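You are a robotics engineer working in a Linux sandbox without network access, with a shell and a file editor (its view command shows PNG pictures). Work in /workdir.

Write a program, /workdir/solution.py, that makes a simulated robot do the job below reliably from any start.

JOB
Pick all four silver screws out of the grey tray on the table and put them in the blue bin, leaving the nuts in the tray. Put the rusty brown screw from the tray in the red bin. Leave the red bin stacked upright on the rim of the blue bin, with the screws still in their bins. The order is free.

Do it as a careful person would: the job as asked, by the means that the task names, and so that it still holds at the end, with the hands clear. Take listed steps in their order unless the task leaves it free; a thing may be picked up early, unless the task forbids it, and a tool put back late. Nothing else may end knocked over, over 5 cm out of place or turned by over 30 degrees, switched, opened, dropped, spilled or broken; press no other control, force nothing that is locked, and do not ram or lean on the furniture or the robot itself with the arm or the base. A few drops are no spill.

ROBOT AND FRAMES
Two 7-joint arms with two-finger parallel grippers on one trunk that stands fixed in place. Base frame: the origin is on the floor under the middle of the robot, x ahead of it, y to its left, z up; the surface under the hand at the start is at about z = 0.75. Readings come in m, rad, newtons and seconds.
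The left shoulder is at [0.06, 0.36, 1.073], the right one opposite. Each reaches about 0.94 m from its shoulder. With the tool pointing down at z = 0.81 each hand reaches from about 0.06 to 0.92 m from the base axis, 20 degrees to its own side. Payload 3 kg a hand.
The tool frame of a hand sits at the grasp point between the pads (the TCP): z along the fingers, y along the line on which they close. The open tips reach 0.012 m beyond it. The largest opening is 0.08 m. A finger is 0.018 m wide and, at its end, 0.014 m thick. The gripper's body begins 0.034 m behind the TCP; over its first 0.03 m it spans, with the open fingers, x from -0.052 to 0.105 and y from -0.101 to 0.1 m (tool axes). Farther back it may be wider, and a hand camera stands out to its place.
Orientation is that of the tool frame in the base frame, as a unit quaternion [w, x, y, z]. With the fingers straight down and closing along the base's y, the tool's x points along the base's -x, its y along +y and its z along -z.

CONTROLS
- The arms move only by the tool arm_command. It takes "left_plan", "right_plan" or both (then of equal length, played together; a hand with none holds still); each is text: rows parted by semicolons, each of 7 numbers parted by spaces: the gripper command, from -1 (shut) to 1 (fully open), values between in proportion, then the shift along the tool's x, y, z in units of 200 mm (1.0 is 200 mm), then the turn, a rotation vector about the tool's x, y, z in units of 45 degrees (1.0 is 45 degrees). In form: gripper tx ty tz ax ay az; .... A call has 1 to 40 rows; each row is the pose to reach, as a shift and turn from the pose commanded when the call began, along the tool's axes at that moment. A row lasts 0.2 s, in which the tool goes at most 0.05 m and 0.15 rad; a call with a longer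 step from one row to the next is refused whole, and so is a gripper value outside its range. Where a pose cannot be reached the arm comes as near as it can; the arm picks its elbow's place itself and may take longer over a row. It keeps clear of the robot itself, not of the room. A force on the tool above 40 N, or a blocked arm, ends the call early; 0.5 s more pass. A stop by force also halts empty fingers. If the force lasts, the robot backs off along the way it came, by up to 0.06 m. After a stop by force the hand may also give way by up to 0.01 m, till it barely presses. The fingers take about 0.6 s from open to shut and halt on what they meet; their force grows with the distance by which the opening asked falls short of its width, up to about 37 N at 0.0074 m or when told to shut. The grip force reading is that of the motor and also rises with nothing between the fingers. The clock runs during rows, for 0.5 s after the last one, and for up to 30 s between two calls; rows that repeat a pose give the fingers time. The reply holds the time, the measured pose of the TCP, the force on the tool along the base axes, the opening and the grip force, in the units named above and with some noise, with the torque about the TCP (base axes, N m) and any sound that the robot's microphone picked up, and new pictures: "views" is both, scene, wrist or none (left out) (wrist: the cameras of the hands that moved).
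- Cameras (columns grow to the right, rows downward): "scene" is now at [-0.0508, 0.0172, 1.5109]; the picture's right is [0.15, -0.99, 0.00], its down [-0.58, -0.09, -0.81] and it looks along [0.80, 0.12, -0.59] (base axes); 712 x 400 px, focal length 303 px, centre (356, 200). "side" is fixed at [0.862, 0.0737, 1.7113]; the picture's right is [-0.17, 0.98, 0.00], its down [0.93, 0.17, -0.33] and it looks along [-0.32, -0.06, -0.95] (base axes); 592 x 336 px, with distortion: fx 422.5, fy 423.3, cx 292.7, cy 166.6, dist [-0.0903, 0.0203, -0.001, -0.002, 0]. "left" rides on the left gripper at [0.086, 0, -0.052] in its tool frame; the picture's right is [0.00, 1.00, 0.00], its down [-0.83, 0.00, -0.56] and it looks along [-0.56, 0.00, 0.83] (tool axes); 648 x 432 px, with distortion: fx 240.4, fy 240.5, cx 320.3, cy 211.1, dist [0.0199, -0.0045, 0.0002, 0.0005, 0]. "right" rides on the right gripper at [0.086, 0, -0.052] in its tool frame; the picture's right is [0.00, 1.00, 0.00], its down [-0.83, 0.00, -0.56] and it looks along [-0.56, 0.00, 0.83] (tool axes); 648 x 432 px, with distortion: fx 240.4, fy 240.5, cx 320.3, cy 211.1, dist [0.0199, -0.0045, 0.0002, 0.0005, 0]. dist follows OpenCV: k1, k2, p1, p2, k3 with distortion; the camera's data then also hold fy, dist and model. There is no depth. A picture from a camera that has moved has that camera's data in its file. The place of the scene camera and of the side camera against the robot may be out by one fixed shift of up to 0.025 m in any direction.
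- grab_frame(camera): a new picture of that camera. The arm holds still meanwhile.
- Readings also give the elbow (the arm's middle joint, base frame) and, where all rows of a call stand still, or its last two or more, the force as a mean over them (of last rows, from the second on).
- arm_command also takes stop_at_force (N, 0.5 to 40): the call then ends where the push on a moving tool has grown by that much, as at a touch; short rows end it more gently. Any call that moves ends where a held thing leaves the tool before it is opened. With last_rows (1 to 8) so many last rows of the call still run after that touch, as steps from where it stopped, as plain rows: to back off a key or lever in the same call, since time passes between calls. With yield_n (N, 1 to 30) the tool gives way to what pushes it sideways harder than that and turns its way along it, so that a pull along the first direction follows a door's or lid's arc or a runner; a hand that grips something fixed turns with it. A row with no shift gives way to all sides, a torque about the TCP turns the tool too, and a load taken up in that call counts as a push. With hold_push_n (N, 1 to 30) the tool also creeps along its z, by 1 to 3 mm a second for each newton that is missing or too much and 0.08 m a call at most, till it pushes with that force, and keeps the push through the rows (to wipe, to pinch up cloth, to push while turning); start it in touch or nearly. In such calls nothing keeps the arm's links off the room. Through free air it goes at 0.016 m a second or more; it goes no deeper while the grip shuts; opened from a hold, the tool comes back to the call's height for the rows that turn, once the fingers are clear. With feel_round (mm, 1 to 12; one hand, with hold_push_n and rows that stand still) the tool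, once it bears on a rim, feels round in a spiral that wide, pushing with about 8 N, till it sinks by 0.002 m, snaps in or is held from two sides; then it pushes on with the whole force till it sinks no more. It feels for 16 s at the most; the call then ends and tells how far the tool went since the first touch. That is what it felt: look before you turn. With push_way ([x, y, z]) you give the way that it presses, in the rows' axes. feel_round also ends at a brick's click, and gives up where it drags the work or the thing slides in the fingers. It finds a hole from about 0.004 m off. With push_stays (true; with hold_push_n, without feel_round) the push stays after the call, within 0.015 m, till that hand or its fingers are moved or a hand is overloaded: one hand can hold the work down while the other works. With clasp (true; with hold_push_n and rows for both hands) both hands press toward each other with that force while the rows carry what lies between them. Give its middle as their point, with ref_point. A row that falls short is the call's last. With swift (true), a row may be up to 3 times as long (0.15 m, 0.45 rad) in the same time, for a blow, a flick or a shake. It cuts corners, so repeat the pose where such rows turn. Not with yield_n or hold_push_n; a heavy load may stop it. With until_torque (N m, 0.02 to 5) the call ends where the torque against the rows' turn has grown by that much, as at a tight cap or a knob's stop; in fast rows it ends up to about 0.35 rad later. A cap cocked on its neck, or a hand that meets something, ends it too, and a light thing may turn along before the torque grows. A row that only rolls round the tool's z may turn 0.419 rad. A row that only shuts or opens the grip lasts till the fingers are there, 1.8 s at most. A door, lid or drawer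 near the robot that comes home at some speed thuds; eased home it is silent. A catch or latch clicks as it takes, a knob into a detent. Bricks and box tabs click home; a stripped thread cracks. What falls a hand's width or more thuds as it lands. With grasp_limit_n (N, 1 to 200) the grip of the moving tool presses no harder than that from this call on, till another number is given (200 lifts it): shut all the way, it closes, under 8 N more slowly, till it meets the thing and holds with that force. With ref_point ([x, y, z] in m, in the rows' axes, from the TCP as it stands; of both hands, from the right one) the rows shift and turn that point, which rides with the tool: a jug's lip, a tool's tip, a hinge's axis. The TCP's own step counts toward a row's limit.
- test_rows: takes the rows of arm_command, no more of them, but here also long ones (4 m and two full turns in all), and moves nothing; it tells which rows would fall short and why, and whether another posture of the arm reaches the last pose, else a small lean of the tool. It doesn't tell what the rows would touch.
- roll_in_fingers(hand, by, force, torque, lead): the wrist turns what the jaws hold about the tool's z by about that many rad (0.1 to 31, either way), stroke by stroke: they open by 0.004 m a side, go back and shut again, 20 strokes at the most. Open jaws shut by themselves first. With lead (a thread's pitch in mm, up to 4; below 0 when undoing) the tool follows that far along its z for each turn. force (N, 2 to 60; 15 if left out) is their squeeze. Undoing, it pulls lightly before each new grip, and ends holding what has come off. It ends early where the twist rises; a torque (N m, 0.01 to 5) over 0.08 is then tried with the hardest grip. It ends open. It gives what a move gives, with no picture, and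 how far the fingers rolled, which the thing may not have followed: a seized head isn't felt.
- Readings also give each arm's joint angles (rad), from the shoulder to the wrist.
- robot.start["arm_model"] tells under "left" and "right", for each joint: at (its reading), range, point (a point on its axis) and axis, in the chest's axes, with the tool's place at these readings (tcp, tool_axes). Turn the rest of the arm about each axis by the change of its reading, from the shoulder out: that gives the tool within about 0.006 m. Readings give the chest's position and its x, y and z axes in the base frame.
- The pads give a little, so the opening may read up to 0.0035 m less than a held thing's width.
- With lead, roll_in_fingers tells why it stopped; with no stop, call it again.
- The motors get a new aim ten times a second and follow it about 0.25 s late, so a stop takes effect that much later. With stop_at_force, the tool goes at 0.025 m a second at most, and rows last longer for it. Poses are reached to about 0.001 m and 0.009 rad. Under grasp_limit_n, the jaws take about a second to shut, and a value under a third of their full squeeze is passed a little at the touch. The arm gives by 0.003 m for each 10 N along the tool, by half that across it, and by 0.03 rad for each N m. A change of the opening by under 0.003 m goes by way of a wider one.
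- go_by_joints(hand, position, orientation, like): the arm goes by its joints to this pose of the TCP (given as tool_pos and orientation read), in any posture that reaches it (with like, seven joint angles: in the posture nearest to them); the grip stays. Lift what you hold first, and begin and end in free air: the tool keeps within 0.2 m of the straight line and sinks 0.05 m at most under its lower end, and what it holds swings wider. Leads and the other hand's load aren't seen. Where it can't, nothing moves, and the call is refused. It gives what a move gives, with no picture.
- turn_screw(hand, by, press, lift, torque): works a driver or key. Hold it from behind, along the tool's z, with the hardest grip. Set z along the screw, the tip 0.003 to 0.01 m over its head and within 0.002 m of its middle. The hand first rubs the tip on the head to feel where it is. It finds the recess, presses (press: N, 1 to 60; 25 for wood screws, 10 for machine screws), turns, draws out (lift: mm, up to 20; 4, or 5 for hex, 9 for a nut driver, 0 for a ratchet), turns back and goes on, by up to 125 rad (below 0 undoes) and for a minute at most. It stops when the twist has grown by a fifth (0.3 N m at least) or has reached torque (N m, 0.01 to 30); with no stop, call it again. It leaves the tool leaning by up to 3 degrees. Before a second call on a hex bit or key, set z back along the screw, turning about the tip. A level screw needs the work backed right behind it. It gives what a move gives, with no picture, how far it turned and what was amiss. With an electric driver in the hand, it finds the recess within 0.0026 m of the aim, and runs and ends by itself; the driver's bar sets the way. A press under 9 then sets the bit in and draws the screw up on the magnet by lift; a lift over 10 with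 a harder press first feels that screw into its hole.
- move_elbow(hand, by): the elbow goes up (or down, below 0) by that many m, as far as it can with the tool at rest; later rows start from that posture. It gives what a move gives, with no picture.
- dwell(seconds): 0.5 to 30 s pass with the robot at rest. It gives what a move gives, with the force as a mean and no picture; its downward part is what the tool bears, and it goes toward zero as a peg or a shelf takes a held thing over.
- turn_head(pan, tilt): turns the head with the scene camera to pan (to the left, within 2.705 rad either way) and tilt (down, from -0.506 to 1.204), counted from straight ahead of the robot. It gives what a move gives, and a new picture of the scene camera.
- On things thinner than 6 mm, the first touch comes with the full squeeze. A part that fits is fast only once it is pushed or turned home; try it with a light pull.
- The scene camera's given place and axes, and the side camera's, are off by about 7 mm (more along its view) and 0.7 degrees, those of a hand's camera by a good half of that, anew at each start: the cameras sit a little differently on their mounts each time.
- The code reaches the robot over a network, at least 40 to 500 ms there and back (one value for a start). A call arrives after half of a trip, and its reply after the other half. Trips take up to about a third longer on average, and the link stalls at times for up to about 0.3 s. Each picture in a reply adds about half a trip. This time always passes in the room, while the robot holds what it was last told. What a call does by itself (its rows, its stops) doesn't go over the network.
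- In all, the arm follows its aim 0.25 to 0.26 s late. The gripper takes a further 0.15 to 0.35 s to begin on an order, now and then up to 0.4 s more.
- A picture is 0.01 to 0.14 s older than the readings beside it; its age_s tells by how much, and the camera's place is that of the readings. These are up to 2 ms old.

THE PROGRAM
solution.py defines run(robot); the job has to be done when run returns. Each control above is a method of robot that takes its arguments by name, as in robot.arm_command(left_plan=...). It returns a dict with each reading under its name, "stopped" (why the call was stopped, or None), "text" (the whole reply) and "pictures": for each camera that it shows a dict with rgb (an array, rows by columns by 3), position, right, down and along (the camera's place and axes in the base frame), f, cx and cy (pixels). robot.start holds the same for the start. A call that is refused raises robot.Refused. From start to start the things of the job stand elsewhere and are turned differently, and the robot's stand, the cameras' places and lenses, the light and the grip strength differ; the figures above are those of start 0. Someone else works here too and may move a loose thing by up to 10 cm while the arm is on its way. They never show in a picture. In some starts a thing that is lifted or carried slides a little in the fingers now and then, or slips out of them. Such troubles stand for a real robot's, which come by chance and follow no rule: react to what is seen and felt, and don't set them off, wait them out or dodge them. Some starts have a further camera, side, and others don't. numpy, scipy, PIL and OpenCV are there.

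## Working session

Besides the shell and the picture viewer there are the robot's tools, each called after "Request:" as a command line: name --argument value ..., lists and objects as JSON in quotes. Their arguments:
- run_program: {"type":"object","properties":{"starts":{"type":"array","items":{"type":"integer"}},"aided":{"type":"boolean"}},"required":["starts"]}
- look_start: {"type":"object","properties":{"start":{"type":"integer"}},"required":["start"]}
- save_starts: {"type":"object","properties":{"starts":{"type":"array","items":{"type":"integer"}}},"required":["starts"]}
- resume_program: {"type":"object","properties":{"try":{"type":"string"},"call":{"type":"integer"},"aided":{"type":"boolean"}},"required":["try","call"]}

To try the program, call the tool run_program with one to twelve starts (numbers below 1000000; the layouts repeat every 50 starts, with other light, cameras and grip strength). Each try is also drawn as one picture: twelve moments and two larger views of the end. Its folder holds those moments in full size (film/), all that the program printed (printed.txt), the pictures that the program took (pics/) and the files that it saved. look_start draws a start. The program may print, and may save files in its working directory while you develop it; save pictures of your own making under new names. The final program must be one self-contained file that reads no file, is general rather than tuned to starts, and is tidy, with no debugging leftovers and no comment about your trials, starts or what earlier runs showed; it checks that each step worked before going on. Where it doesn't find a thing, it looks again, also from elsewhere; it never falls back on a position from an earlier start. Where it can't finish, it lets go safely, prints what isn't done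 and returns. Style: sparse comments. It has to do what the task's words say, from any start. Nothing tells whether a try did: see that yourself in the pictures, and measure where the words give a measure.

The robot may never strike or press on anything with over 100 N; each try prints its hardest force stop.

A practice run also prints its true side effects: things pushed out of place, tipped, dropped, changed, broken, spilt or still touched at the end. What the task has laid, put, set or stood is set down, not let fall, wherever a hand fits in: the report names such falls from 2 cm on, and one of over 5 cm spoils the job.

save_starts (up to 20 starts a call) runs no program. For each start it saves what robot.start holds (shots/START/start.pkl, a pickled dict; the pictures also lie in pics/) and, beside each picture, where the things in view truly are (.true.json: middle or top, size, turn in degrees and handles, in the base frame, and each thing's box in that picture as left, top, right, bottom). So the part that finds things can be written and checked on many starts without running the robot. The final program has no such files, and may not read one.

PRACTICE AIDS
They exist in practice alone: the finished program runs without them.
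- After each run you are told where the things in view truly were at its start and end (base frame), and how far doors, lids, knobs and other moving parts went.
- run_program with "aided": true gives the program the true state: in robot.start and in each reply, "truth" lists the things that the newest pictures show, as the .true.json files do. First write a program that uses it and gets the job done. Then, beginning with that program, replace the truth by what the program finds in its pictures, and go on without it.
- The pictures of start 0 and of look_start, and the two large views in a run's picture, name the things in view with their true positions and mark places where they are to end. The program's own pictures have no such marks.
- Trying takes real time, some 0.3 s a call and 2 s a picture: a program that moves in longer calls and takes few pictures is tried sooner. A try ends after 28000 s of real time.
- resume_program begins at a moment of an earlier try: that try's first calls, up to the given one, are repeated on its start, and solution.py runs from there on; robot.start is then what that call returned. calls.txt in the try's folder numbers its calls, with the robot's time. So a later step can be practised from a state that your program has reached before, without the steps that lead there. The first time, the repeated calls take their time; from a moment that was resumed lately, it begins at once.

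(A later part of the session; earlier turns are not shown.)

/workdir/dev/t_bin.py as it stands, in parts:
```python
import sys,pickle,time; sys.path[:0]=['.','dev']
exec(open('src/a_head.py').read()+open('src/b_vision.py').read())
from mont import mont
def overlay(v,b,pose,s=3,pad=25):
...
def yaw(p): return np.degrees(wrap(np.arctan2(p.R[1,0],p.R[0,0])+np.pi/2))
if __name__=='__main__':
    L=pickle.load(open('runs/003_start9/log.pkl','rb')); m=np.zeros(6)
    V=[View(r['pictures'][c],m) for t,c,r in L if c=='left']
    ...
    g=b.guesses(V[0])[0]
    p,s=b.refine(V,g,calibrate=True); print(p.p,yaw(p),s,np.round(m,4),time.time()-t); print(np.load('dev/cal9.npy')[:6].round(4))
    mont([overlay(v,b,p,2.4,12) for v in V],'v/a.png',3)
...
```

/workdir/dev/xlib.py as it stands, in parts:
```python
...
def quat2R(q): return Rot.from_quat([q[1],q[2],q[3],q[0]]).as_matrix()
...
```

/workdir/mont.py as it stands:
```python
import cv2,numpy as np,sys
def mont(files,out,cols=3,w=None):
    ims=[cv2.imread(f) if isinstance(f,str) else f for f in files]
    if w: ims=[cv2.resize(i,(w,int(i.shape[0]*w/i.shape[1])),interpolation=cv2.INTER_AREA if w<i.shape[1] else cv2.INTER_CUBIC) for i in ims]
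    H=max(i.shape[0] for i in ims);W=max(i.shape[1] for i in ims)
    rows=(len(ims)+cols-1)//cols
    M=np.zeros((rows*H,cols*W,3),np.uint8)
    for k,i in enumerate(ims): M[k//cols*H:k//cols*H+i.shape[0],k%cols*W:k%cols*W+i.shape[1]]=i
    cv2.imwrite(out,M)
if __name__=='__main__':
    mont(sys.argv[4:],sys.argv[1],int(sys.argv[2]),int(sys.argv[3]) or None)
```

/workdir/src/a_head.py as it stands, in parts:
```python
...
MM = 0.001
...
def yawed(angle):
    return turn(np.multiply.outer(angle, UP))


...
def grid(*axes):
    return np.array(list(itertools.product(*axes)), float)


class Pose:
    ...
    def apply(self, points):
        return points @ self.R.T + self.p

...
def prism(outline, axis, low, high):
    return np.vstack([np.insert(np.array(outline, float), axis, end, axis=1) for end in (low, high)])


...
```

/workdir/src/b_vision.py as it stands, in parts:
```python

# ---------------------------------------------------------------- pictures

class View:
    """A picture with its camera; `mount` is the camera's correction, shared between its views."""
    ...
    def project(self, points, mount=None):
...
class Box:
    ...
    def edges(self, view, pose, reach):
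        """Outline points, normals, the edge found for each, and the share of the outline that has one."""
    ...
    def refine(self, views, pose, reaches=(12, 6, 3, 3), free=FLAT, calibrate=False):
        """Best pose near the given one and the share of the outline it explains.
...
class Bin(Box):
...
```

View /workdir/v/a.png

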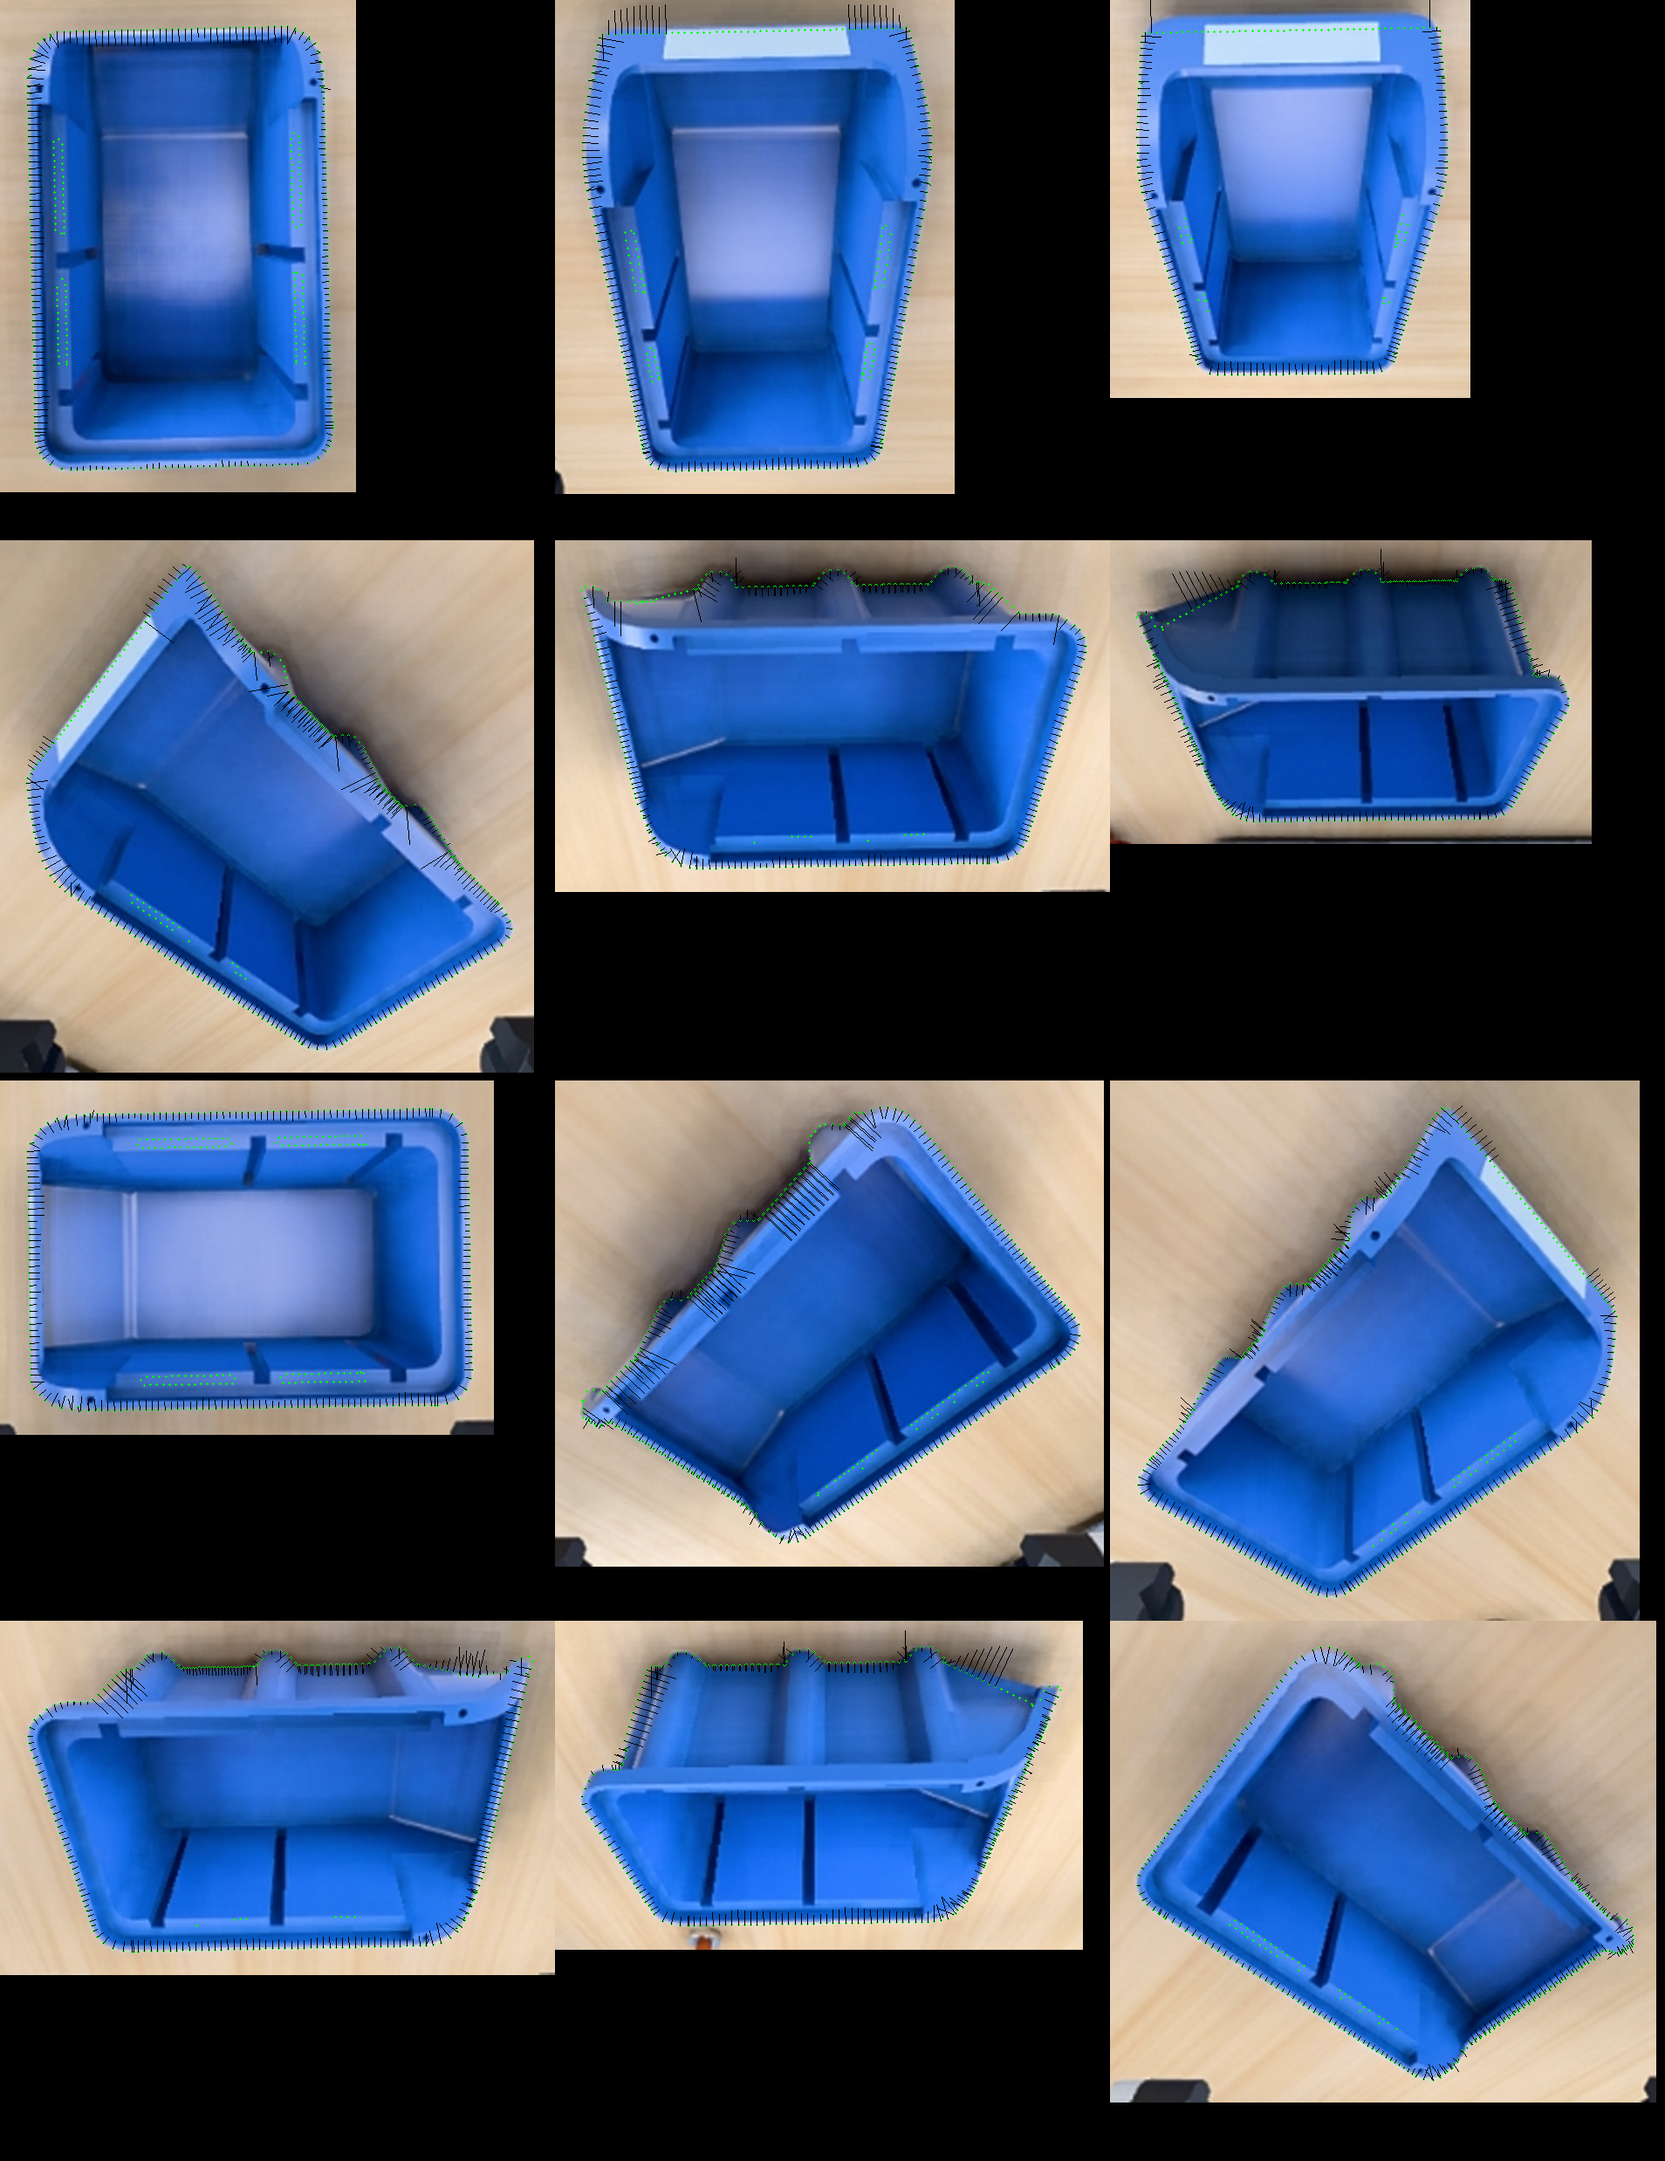

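View /workdir/v/b.png

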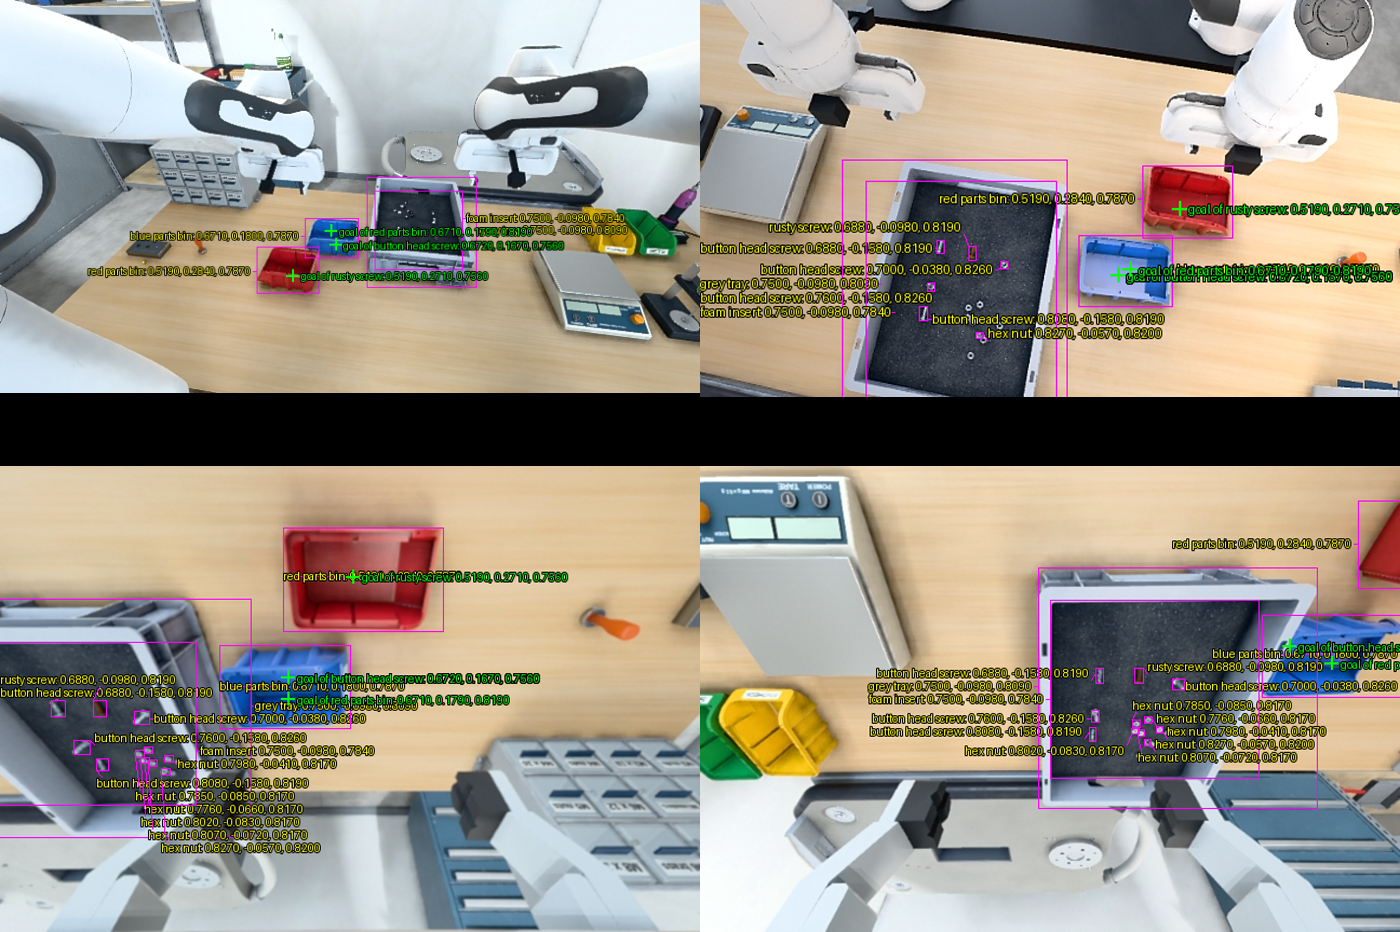

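```bash
cd /workdir; cat > dev/fitdims.py <<'EOF'
import sys,pickle,time; sys.path[:0]=['.','dev']
exec(open('src/a_head.py').read()+open('src/b_vision.py').read())
from mont import mont
from t_bin import overlay,yaw
P0=dict(back=85,w=51,r=11,f1=48,f2u=55,f2z=73,f3u=60,f3z=69,f4u=65,f4z=63,f5u=70,f5z=55,f6u=75,f6z=46,f7u=85,f7z=29,sk=68,wall=41,bk=77,ramp0=47,ramp1=80,foot=47.5,rw=9,rt=3.5,cheek=46,cz=38)
def parts(P):
    g=type('o',(),P)
    arc=[(-g.back+g.r-g.r*np.sin(a),g.w-g.r+g.r*np.cos(a)) for a in np.linspace(0,np.pi/2,5)]
    front=[(g.f1,75),(g.f2u,g.f2z),(g.f3u,g.f3z),(g.f4u,g.f4z),(g.f5u,g.f5z),(g.f6u,g.f6z),(g.f7u,g.f7z)]
    ps=[prism([(x,s*y) for x,y in arc+[(-70,g.w)] for s in (1,-1)],2,g.sk,75),
        prism([(-g.bk+3,0),(g.ramp0,0),(g.ramp1,28),(72,46),(-g.bk+3,46)],1,-g.wall,g.wall),
        prism([front[-2],front[-1],(g.f7u-4,g.f7z-2),(g.f6u-4,g.f6z-2)],1,-g.w,g.w),
        prism([(-g.bk,0),(-70,0),(-70,68),(-g.bk,68)],1,-g.wall+3,g.wall-3)]
    for s in (1,-1):
        ps.append(prism([(-74,g.sk),(-74,75),(g.f1,75),(g.f1,g.sk)],1,s*38,s*g.w))
        ps.append(prism([(-g.bk+3,0),(45,0),(45,68),(-g.bk+3,68)],1,s*38,s*g.wall))
        ps.append(prism([(a-1,b-1) for a,b in front[:-1]]+[(76,36),(40,g.cz),(40,68)],1,s*38,s*g.cheek))
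        for a,b in zip(front[:-2],front[1:-1]):
            ps.append(prism([a,b,(b[0]-4,b[1]-4),(a[0]-4,a[1]-4)],1,s*44,s*g.w))
        for x in (-62,-12,38):
            rib=[(x-g.rw,g.wall-1),(x-g.rt,g.foot),(x+g.rt,g.foot),(x+g.rw,g.wall-1)]
            ps.append(prism([(a,s*b) for a,b in rib],2,0,68))
    return [p*MM for p in ps]
class B2(Bin):
    def colour(s,view):
        t,m=Bin.colour(s,view)
        r,g,b=np.moveaxis((view.rgb/255)**GAM*255,-1,0)
        return (b-r if s.hue=='blue' else r-g*2),m
L=pickle.load(open('runs/003_start9/log.pkl','rb')); m=np.zeros(6)
V=[View(r['pictures'][c],m) for t,c,r in L if c=='left']
for GAM in (1,1.5,2.2):
    b=B2('blue'); b.parts=parts(P0); m[:]=np.load('dev/cal9.npy')[:6]
    p=Pose([.4721,.3326,.75],yawed(np.radians(-179.15)))
    out=[]
    for v in V:
        pts,n,seen,sh=b.edges(v,p,3); top=pts[:,2]>.066
        gap=((seen-v.project(p.apply(pts)))*n).sum(1); out.append(np.median(gap[top]))
    print(GAM,np.round(out,2),np.mean(out))
    p,s=b.refine(V,p,calibrate=True); print(p.p,yaw(p),s,m.round(4))
mont([overlay(v,b,p,2.0,12) for v in V],'v/a.png',4)
EOF
python3 dev/fitdims.py
```

```text
1 [-0.14 -0.17 -0.38 -0.47 -0.41 -0.6  -0.03 -0.15 -0.7  -0.8  -1.13 -0.26] -0.43616489809862835
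[0.4717169  0.33236368 0.75      ] -89.36384089480589 0.8531267675465188 [-0.0025  0.0038  0.0065  0.0009  0.0027  0.0094]
1.5 [-0.07 -0.08 -0.23 -0.43 -0.35 -0.29  0.   -0.   -0.46 -0.65 -0.86 -0.18] -0.2990154922471234
[0.471717   0.33237483 0.75      ] -89.31781093820594 0.8583870825572887 [-0.0025  0.0041  0.0064  0.0027  0.003   0.0083]
2.2 [-0.02  0.05 -0.12 -0.28 -0.21 -0.22  0.06  0.14 -0.3  -0.45 -0.67 -0.06] -0.1719227387456803
[0.47167354 0.33237086 0.75      ] -89.38289863317436 0.8227435421753851 [-0.0023  0.0044  0.0066  0.0048  0.002   0.0093]
```

View /workdir/v/a.png

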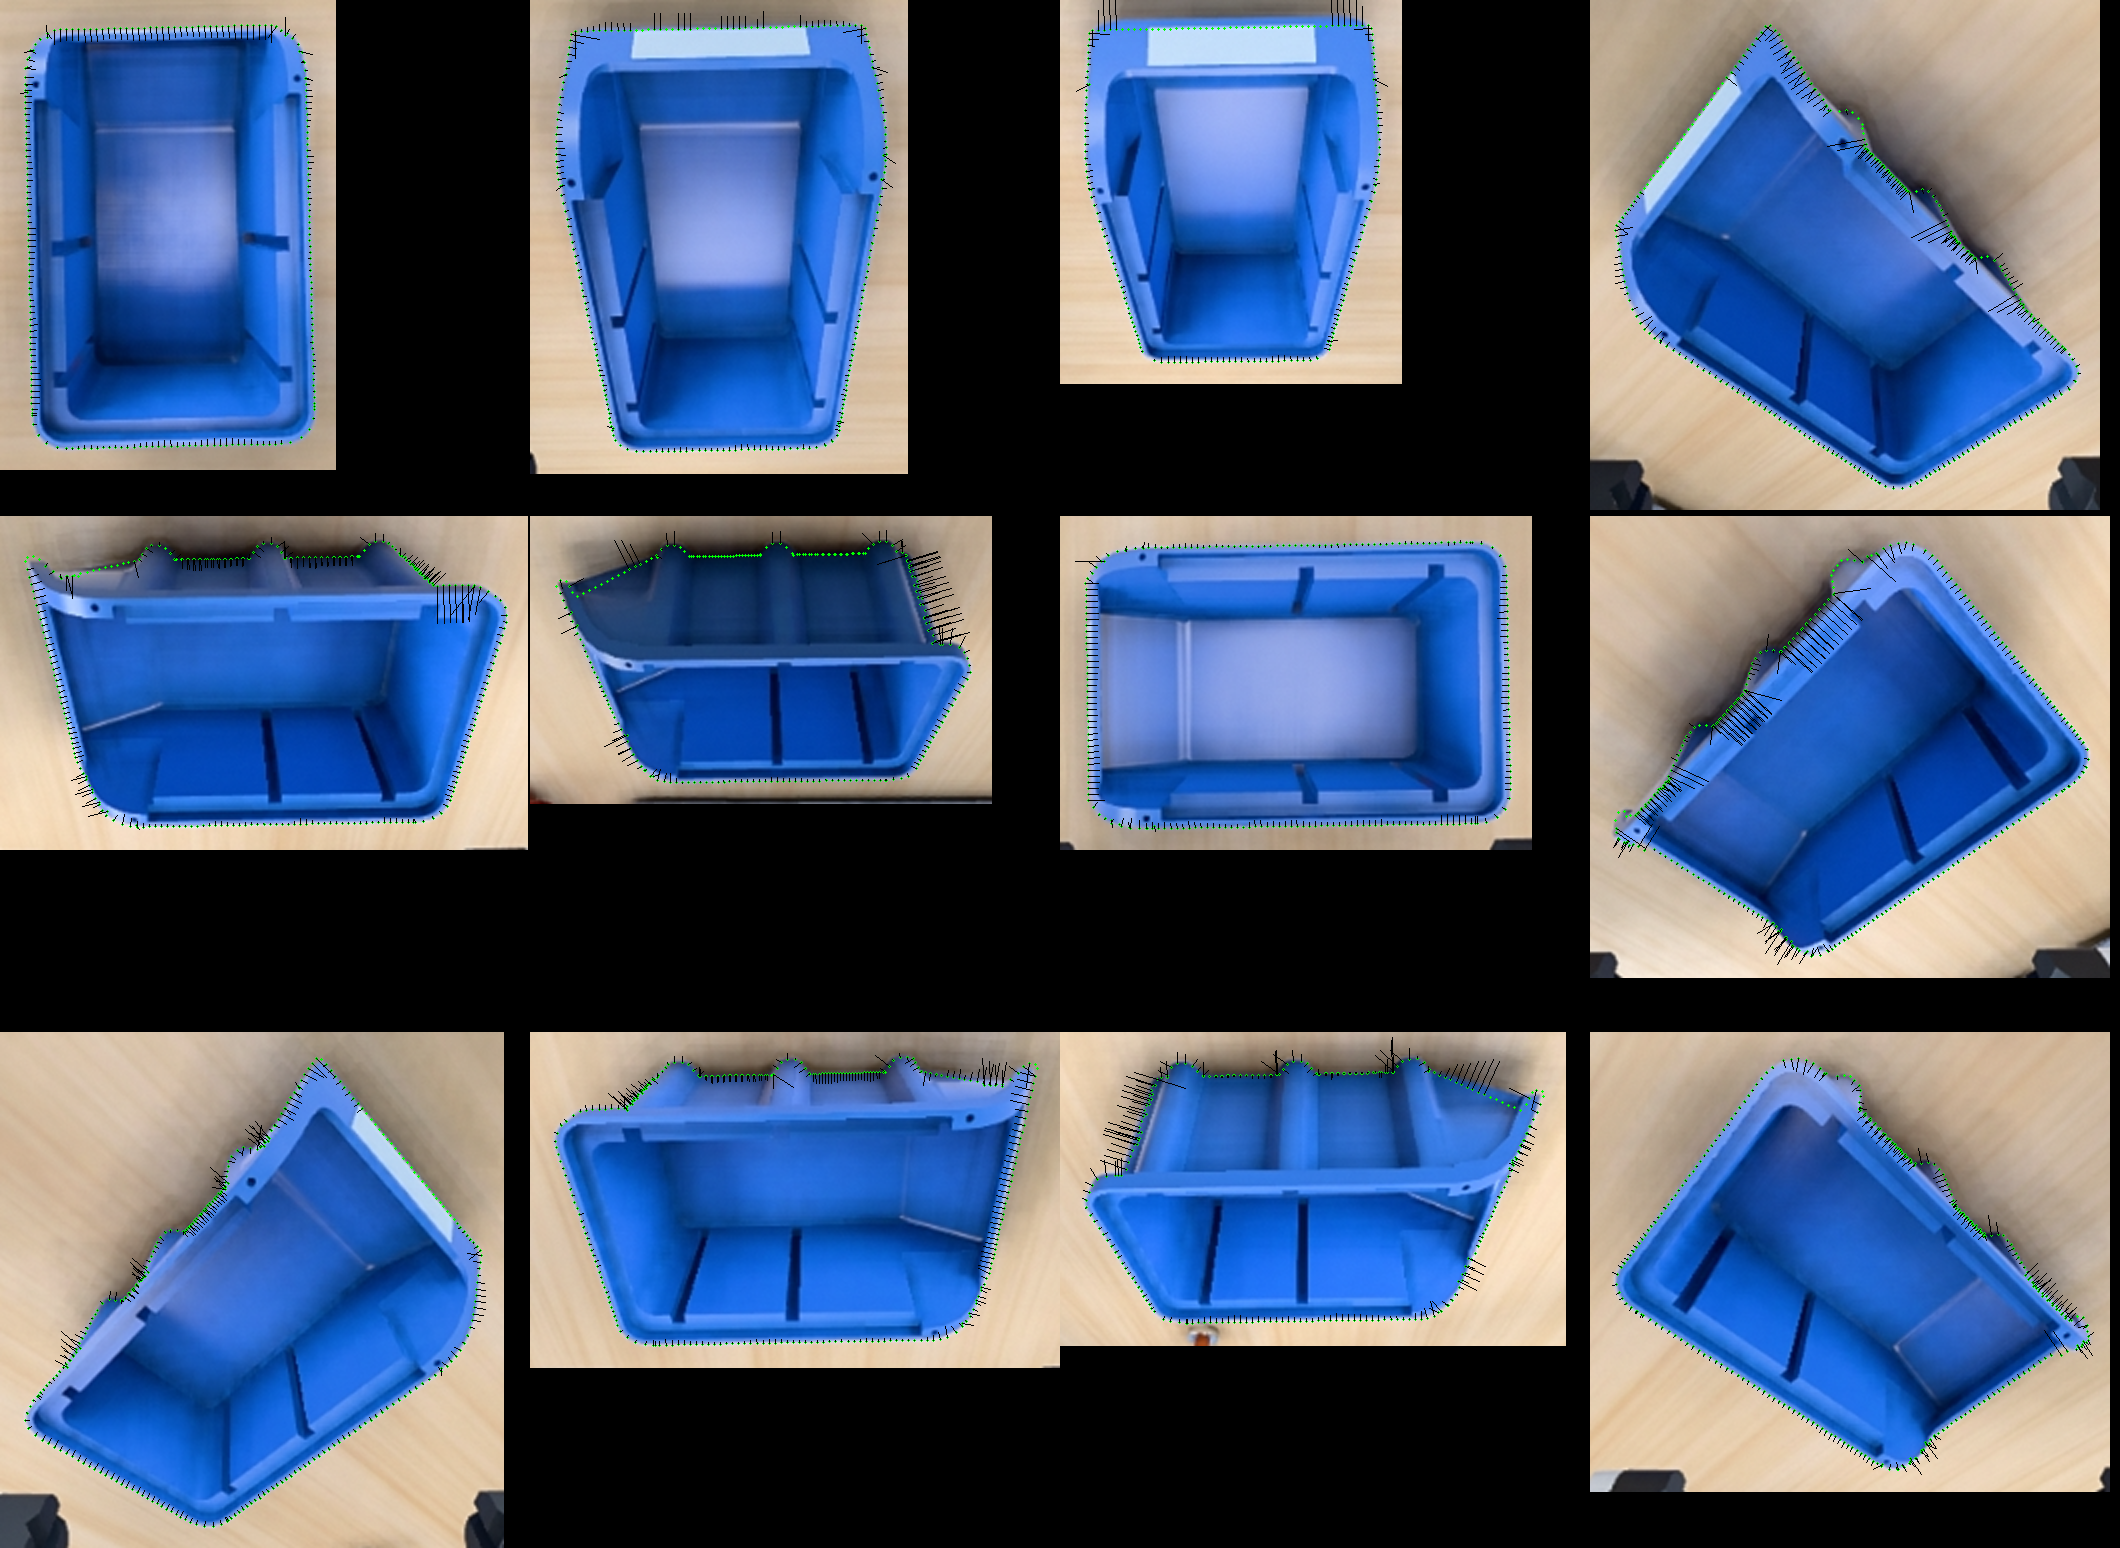

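```bash
cd /workdir; cat > dev/fitdims2.py <<'EOF'
src=open('dev/fitdims.py').read().split("for GAM in")[0]; exec(src)
GAM=1.6
cache={}
class B3(B2):
    def colour(s,v):
        if id(v) not in cache: cache[id(v)]=B2.colour(s,v)
        return cache[id(v)]
b=B3('blue'); P=dict(P0); b.parts=parts(P); m[:]=np.load('dev/cal9.npy')[:6]
p=Pose([.4721,.3326,.75],yawed(np.radians(-179.15)))
def cost(P):
    b.parts=parts(P); G=[]
    for v in V:
        pts,n,seen,sh=b.edges(v,p,4)
        G.append(((seen-v.project(p.apply(pts)))*n).sum(1)+.2)
    G=np.concatenate(G); return np.mean(1-np.exp(-G**2/2/.8**2))
t=time.time()
for it in range(3):
    c=cost(P)
    for k in P:
        if k in('w','back','f1'): continue
        for d in (1.5,-1.5,.6,-.6) if it<2 else (.5,-.5):
            while 1:
                Q=dict(P); Q[k]+=d; c2=cost(Q)
                if c2<c-3e-4 and abs(Q[k]-P0[k])<7: P,c=Q,c2
                else: break
    b.parts=parts(P); p,s=b.refine(V,p,(3,3),calibrate=True)
    print(it,c,time.time()-t,{k:round(v,1) for k,v in P.items()},p.p,yaw(p),s,m.round(4),flush=True)
mont([overlay(v,b,p,1.6,12) for v in V],'v/a.png',4)
EOF
python3 dev/fitdims2.py
```

```text
0 0.21950588305948482 10.055849075317383 {'back': 85, 'w': 51, 'r': 11, 'f1': 48, 'f2u': 53.5, 'f2z': 73, 'f3u': 61.5, 'f3z': 69, 'f4u': 67.1, 'f4z': 63, 'f5u': 72.1, 'f5z': 55, 'f6u': 75.9, 'f6z': 46, 'f7u': 85, 'f7z': 29, 'sk': 66.5, 'wall': 41.6, 'bk': 78.5, 'ramp0': 51.5, 'ramp1': 81.5, 'foot': 48.4, 'rw': 10.5, 'rt': 3.5, 'cheek': 48.4, 'cz': 38} [0.4718497  0.33244457 0.75      ] -89.48342241227004 0.8776105685274106 [-0.0021  0.0046  0.0067  0.0064  0.0012  0.0107]
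1 0.2114590230890566 18.79820489883423 {'back': 85, 'w': 51, 'r': 11.6, 'f1': 48, 'f2u': 52.0, 'f2z': 73, 'f3u': 60.0, 'f3z': 69, 'f4u': 65.6, 'f4z': 63, 'f5u': 71.5, 'f5z': 55, 'f6u': 75.3, 'f6z': 46, 'f7u': 84.4, 'f7z': 29, 'sk': 68.0, 'wall': 41.0, 'bk': 77.9, 'ramp0': 53.0, 'ramp1': 81.5, 'foot': 47.8, 'rw': 10.5, 'rt': 4.1, 'cheek': 48.4, 'cz': 39.5} [0.47158271 0.33243796 0.75      ] -89.36864608874173 0.8783939144411801 [-0.0025  0.0044  0.0072  0.0048  0.0033  0.0084]
2 0.2150492495396804 23.687064170837402 {'back': 85, 'w': 51, 'r': 11.6, 'f1': 48, 'f2u': 52.0, 'f2z': 72.5, 'f3u': 60.0, 'f3z': 68.5, 'f4u': 65.6, 'f4z': 63, 'f5u': 70.5, 'f5z': 55, 'f6u': 75.3, 'f6z': 46, 'f7u': 83.9, 'f7z': 29, 'sk': 70.5, 'wall': 41.0, 'bk': 77.9, 'ramp0': 53.0, 'ramp1': 81.5, 'foot': 47.3, 'rw': 10.5, 'rt': 4.1, 'cheek': 48.4, 'cz': 39.5} [0.47137513 0.33242134 0.75      ] -89.31832864151882 0.870455134257516 [-0.0027  0.0046  0.0078  0.0057  0.0041  0.0076]
```

```bash
cd /workdir; python3 - <<'EOF'
import pickle,cv2,numpy as np
from mont import mont
L=pickle.load(open('runs/003_start9/log.pkl','rb'))
ims=[r['pictures'][c]['rgb'][:,:,::-1] for t,c,r in L if c=='right']
L=pickle.load(open('runs/005_start9/log.pkl','rb'))
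print([(t,c) for t,c,r in L])
ims+=[r['pictures'][c]['rgb'][:,:,::-1] for t,c,r in L][:4]
mont(ims,'v/a.png',3)
s=pickle.load(open('shots/0/start.pkl','rb')); print(s['arm_model']['left']); print(s['arm_model']['right']['range'] if 'range' in s['arm_model']['right'] else '')
print(s['text'][:1500])
EOF
```

```text
[('mv', 'left'), ('mv', 'left'), ('mv', 'left'), ('mv', 'left'), ('mv', 'left'), ('mv', 'left'), ('mv', 'left'), ('mv', 'left'), ('mv', 'left'), ('mv', 'left'), ('mv', 'left'), ('mv', 'left'), ('', 'left'), ('mv', 'left'), ('hover', 'left'), ('at', 'left'), ('lifted', 'left'), ('at bin', 'left'), ('released', 'left'), ('pre', 'left'), ('at', 'left'), ('lifted', 'left'), ('at bin', 'left'), ('released', 'left'), ('pre', 'left'), ('at', 'left'), ('lifted', 'left'), ('at bin', 'left'), ('released', 'left'), ('hover bin', 'left'), ('at bin', 'left'), ('closed', 'left'), ('lift', 'left'), ('lift', 'left'), ('over', 'left'), ('over', 'left'), ('down', 'left'), ('open', 'left'), ('up', 'left')]
{'at': [0.11205, -0.1679, 0.08517, 2.25863, 0.01641, 1.05034, 0.1878], 'range': [[-2.86234, 2.86234], [-1.72788, 1.72788], [-2.86234, 2.86234], [0.10472, 3.03687], [-2.86234, 2.86234], [-0.57596, 3.12414], [-3.64774, 2.07694]], 'point': [[0.06, 0.36, 0.0], [0.06, 0.36, 0.0], [0.0075, 0.3659, 0.3116], [0.0873, 0.3499, 0.3253], [0.4546, 0.2786, 0.2059], [0.4546, 0.2786, 0.2059], [0.5411, 0.2622, 0.0989]], 'axis': [[0.0, 0.0, -1.0], [0.1119, 0.9937, 0.0], [0.166, -0.0187, -0.9859], [0.1949, 0.9807, 0.0142], [-0.8523, 0.1621, 0.4973], [0.1869, 0.9824, 0.0], [0.0, 0.0, 1.0]], 'slides': [False, False, False, False, False, False, False], 'tcp': [0.5411, 0.2622, -0.0011], 'tool_axes': [[-1.0, 0.0002, 0.0], [0.0002, 1.0, 0.0], [0.0, 0.0, -1.0]]}
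[[-2.86234, 2.86234], [-1.72788, 1.72788], [-2.86234, 2.86234], [0.10472, 3.03687], [-2.86234, 2.86234], [-0.57596, 3.12414], [-3.64774, 2.07694]]
time_s: 0.0
left_tool_pos: [0.5411, 0.2621, 1.0718]
left_orientation: [0.0, 0.0, 1.0, 0.0]
left_wrist_force: [0.1, 0.0, 0.0]
left_torque: [0.0, -0.01, 0.01]
left_opening: 0.08
left_gripper_force: 0.1
left_joint angles: [0.112, -0.168, 0.086, 2.258, 0.016, 1.051, 0.188]
left_elbow: [0.0904, 0.3517, 1.3992]
right_tool_pos: [0.5774, -0.2372, 1.111]
right_orientation: [0.0, 0.0, 1.0, 0.0]
right_wrist_force: [-0.1, 0.0, -0.2]
right_torque: [0.02, 0.04, 0.01]
right_opening: 0.0803
right_gripper_force: 0.1
right_joint angles: [0.124, -0.075, 0.106, 2.053, 0.009, 1.162, 0.227]
right_elbow: [0.1152, -0.3452, 1.3952]
chest position: [0.0001, 0.0, 1.073]
chest axes: [[1.0, -0.0002, 0.0], [0.0002, 1.0, 0.0], [0.0, 0.0, 1.0]]
head pan, tilt: [0.15, 0.627]
```

View /workdir/v/a.png

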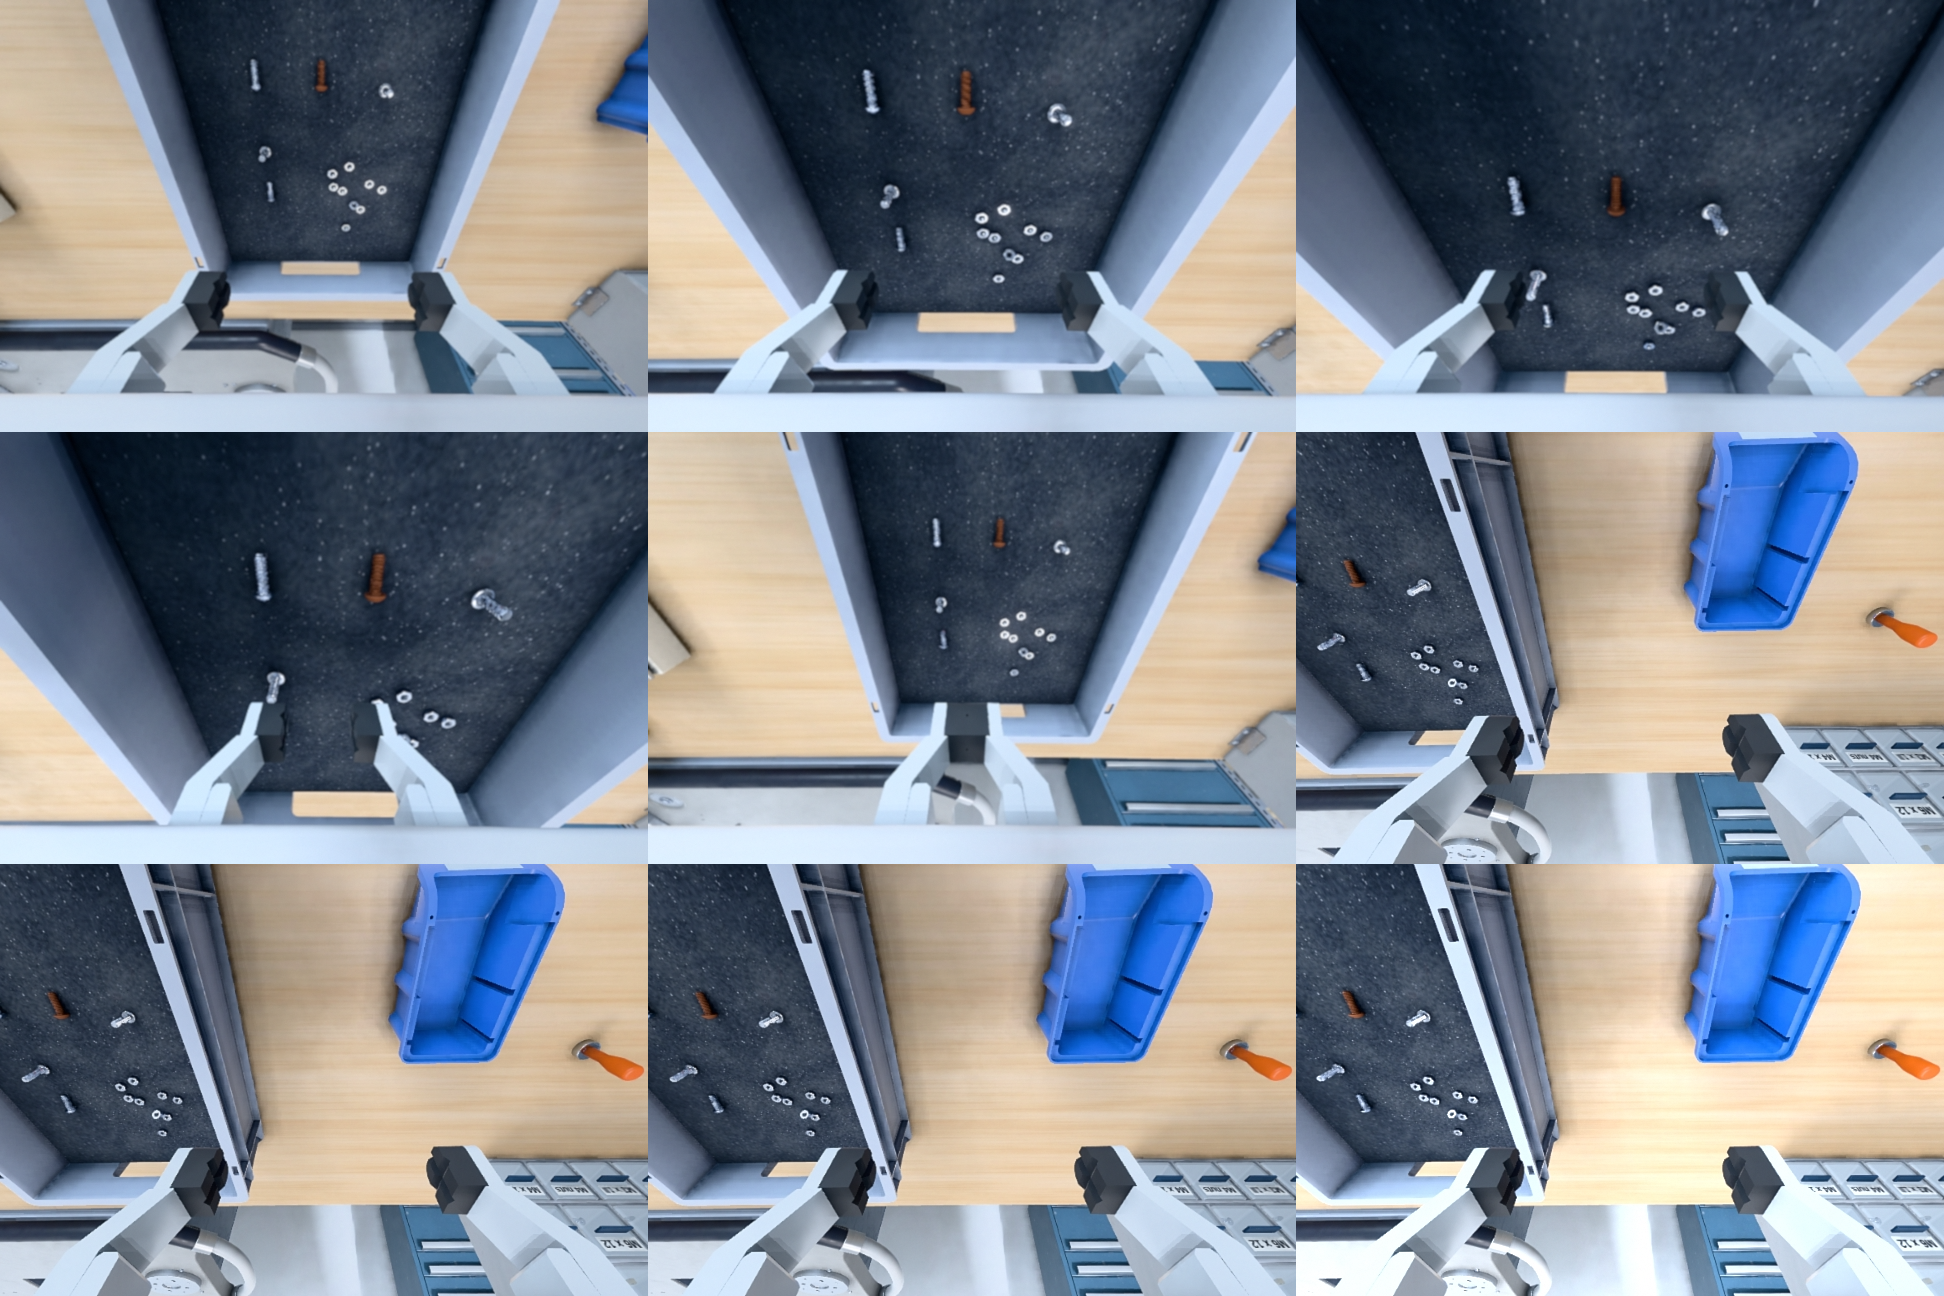

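```bash
cd /workdir; python3 - <<'EOF'
import sys; sys.path[:0]=['.','dev']
exec(open('src/a_head.py').read()+open('src/b_vision.py').read())
import pickle
from mont import mont
from xlib import quat2R
ims=[]
def crop(pic,tool,m,o=.08):
    v=View(pic,m); out=[]
    for s in (1,-1):
        c=v.project(tool.apply(np.array([0,s*(o/2+.006),0]))); x0,y0=(c-[45,45]).astype(int)
        im=cv2.resize(pic['rgb'][y0:y0+90,x0:x0+90,::-1],None,fx=4,fy=4,interpolation=cv2.INTER_CUBIC)
        if m.any():
          for q in v.project(tool.apply(grid((-.009,.009),(s*o/2,s*(o/2+.014)),(.012,-.008)))):
            cv2.circle(im,tuple(np.round((q-[x0,y0]+.5)*4-.5).astype(int)),2,(0,0,255),-1)
        out.append(im)
    return out
for i in (9,17,7,27,1):
    s=pickle.load(open(f'shots/{i}/start.pkl','rb'))
    for h in ('left','right'):
        tool=Pose(s[h+'_tool_pos'],quat2R(s[h+'_orientation']))
        ims+=crop(s['pictures'][h],tool,np.load('dev/cal9.npy')[:6] if (i,h)==(9,'left') else np.zeros(6))
mont(ims,'v/a.png',4)
EOF
```

```text
(no output)
```

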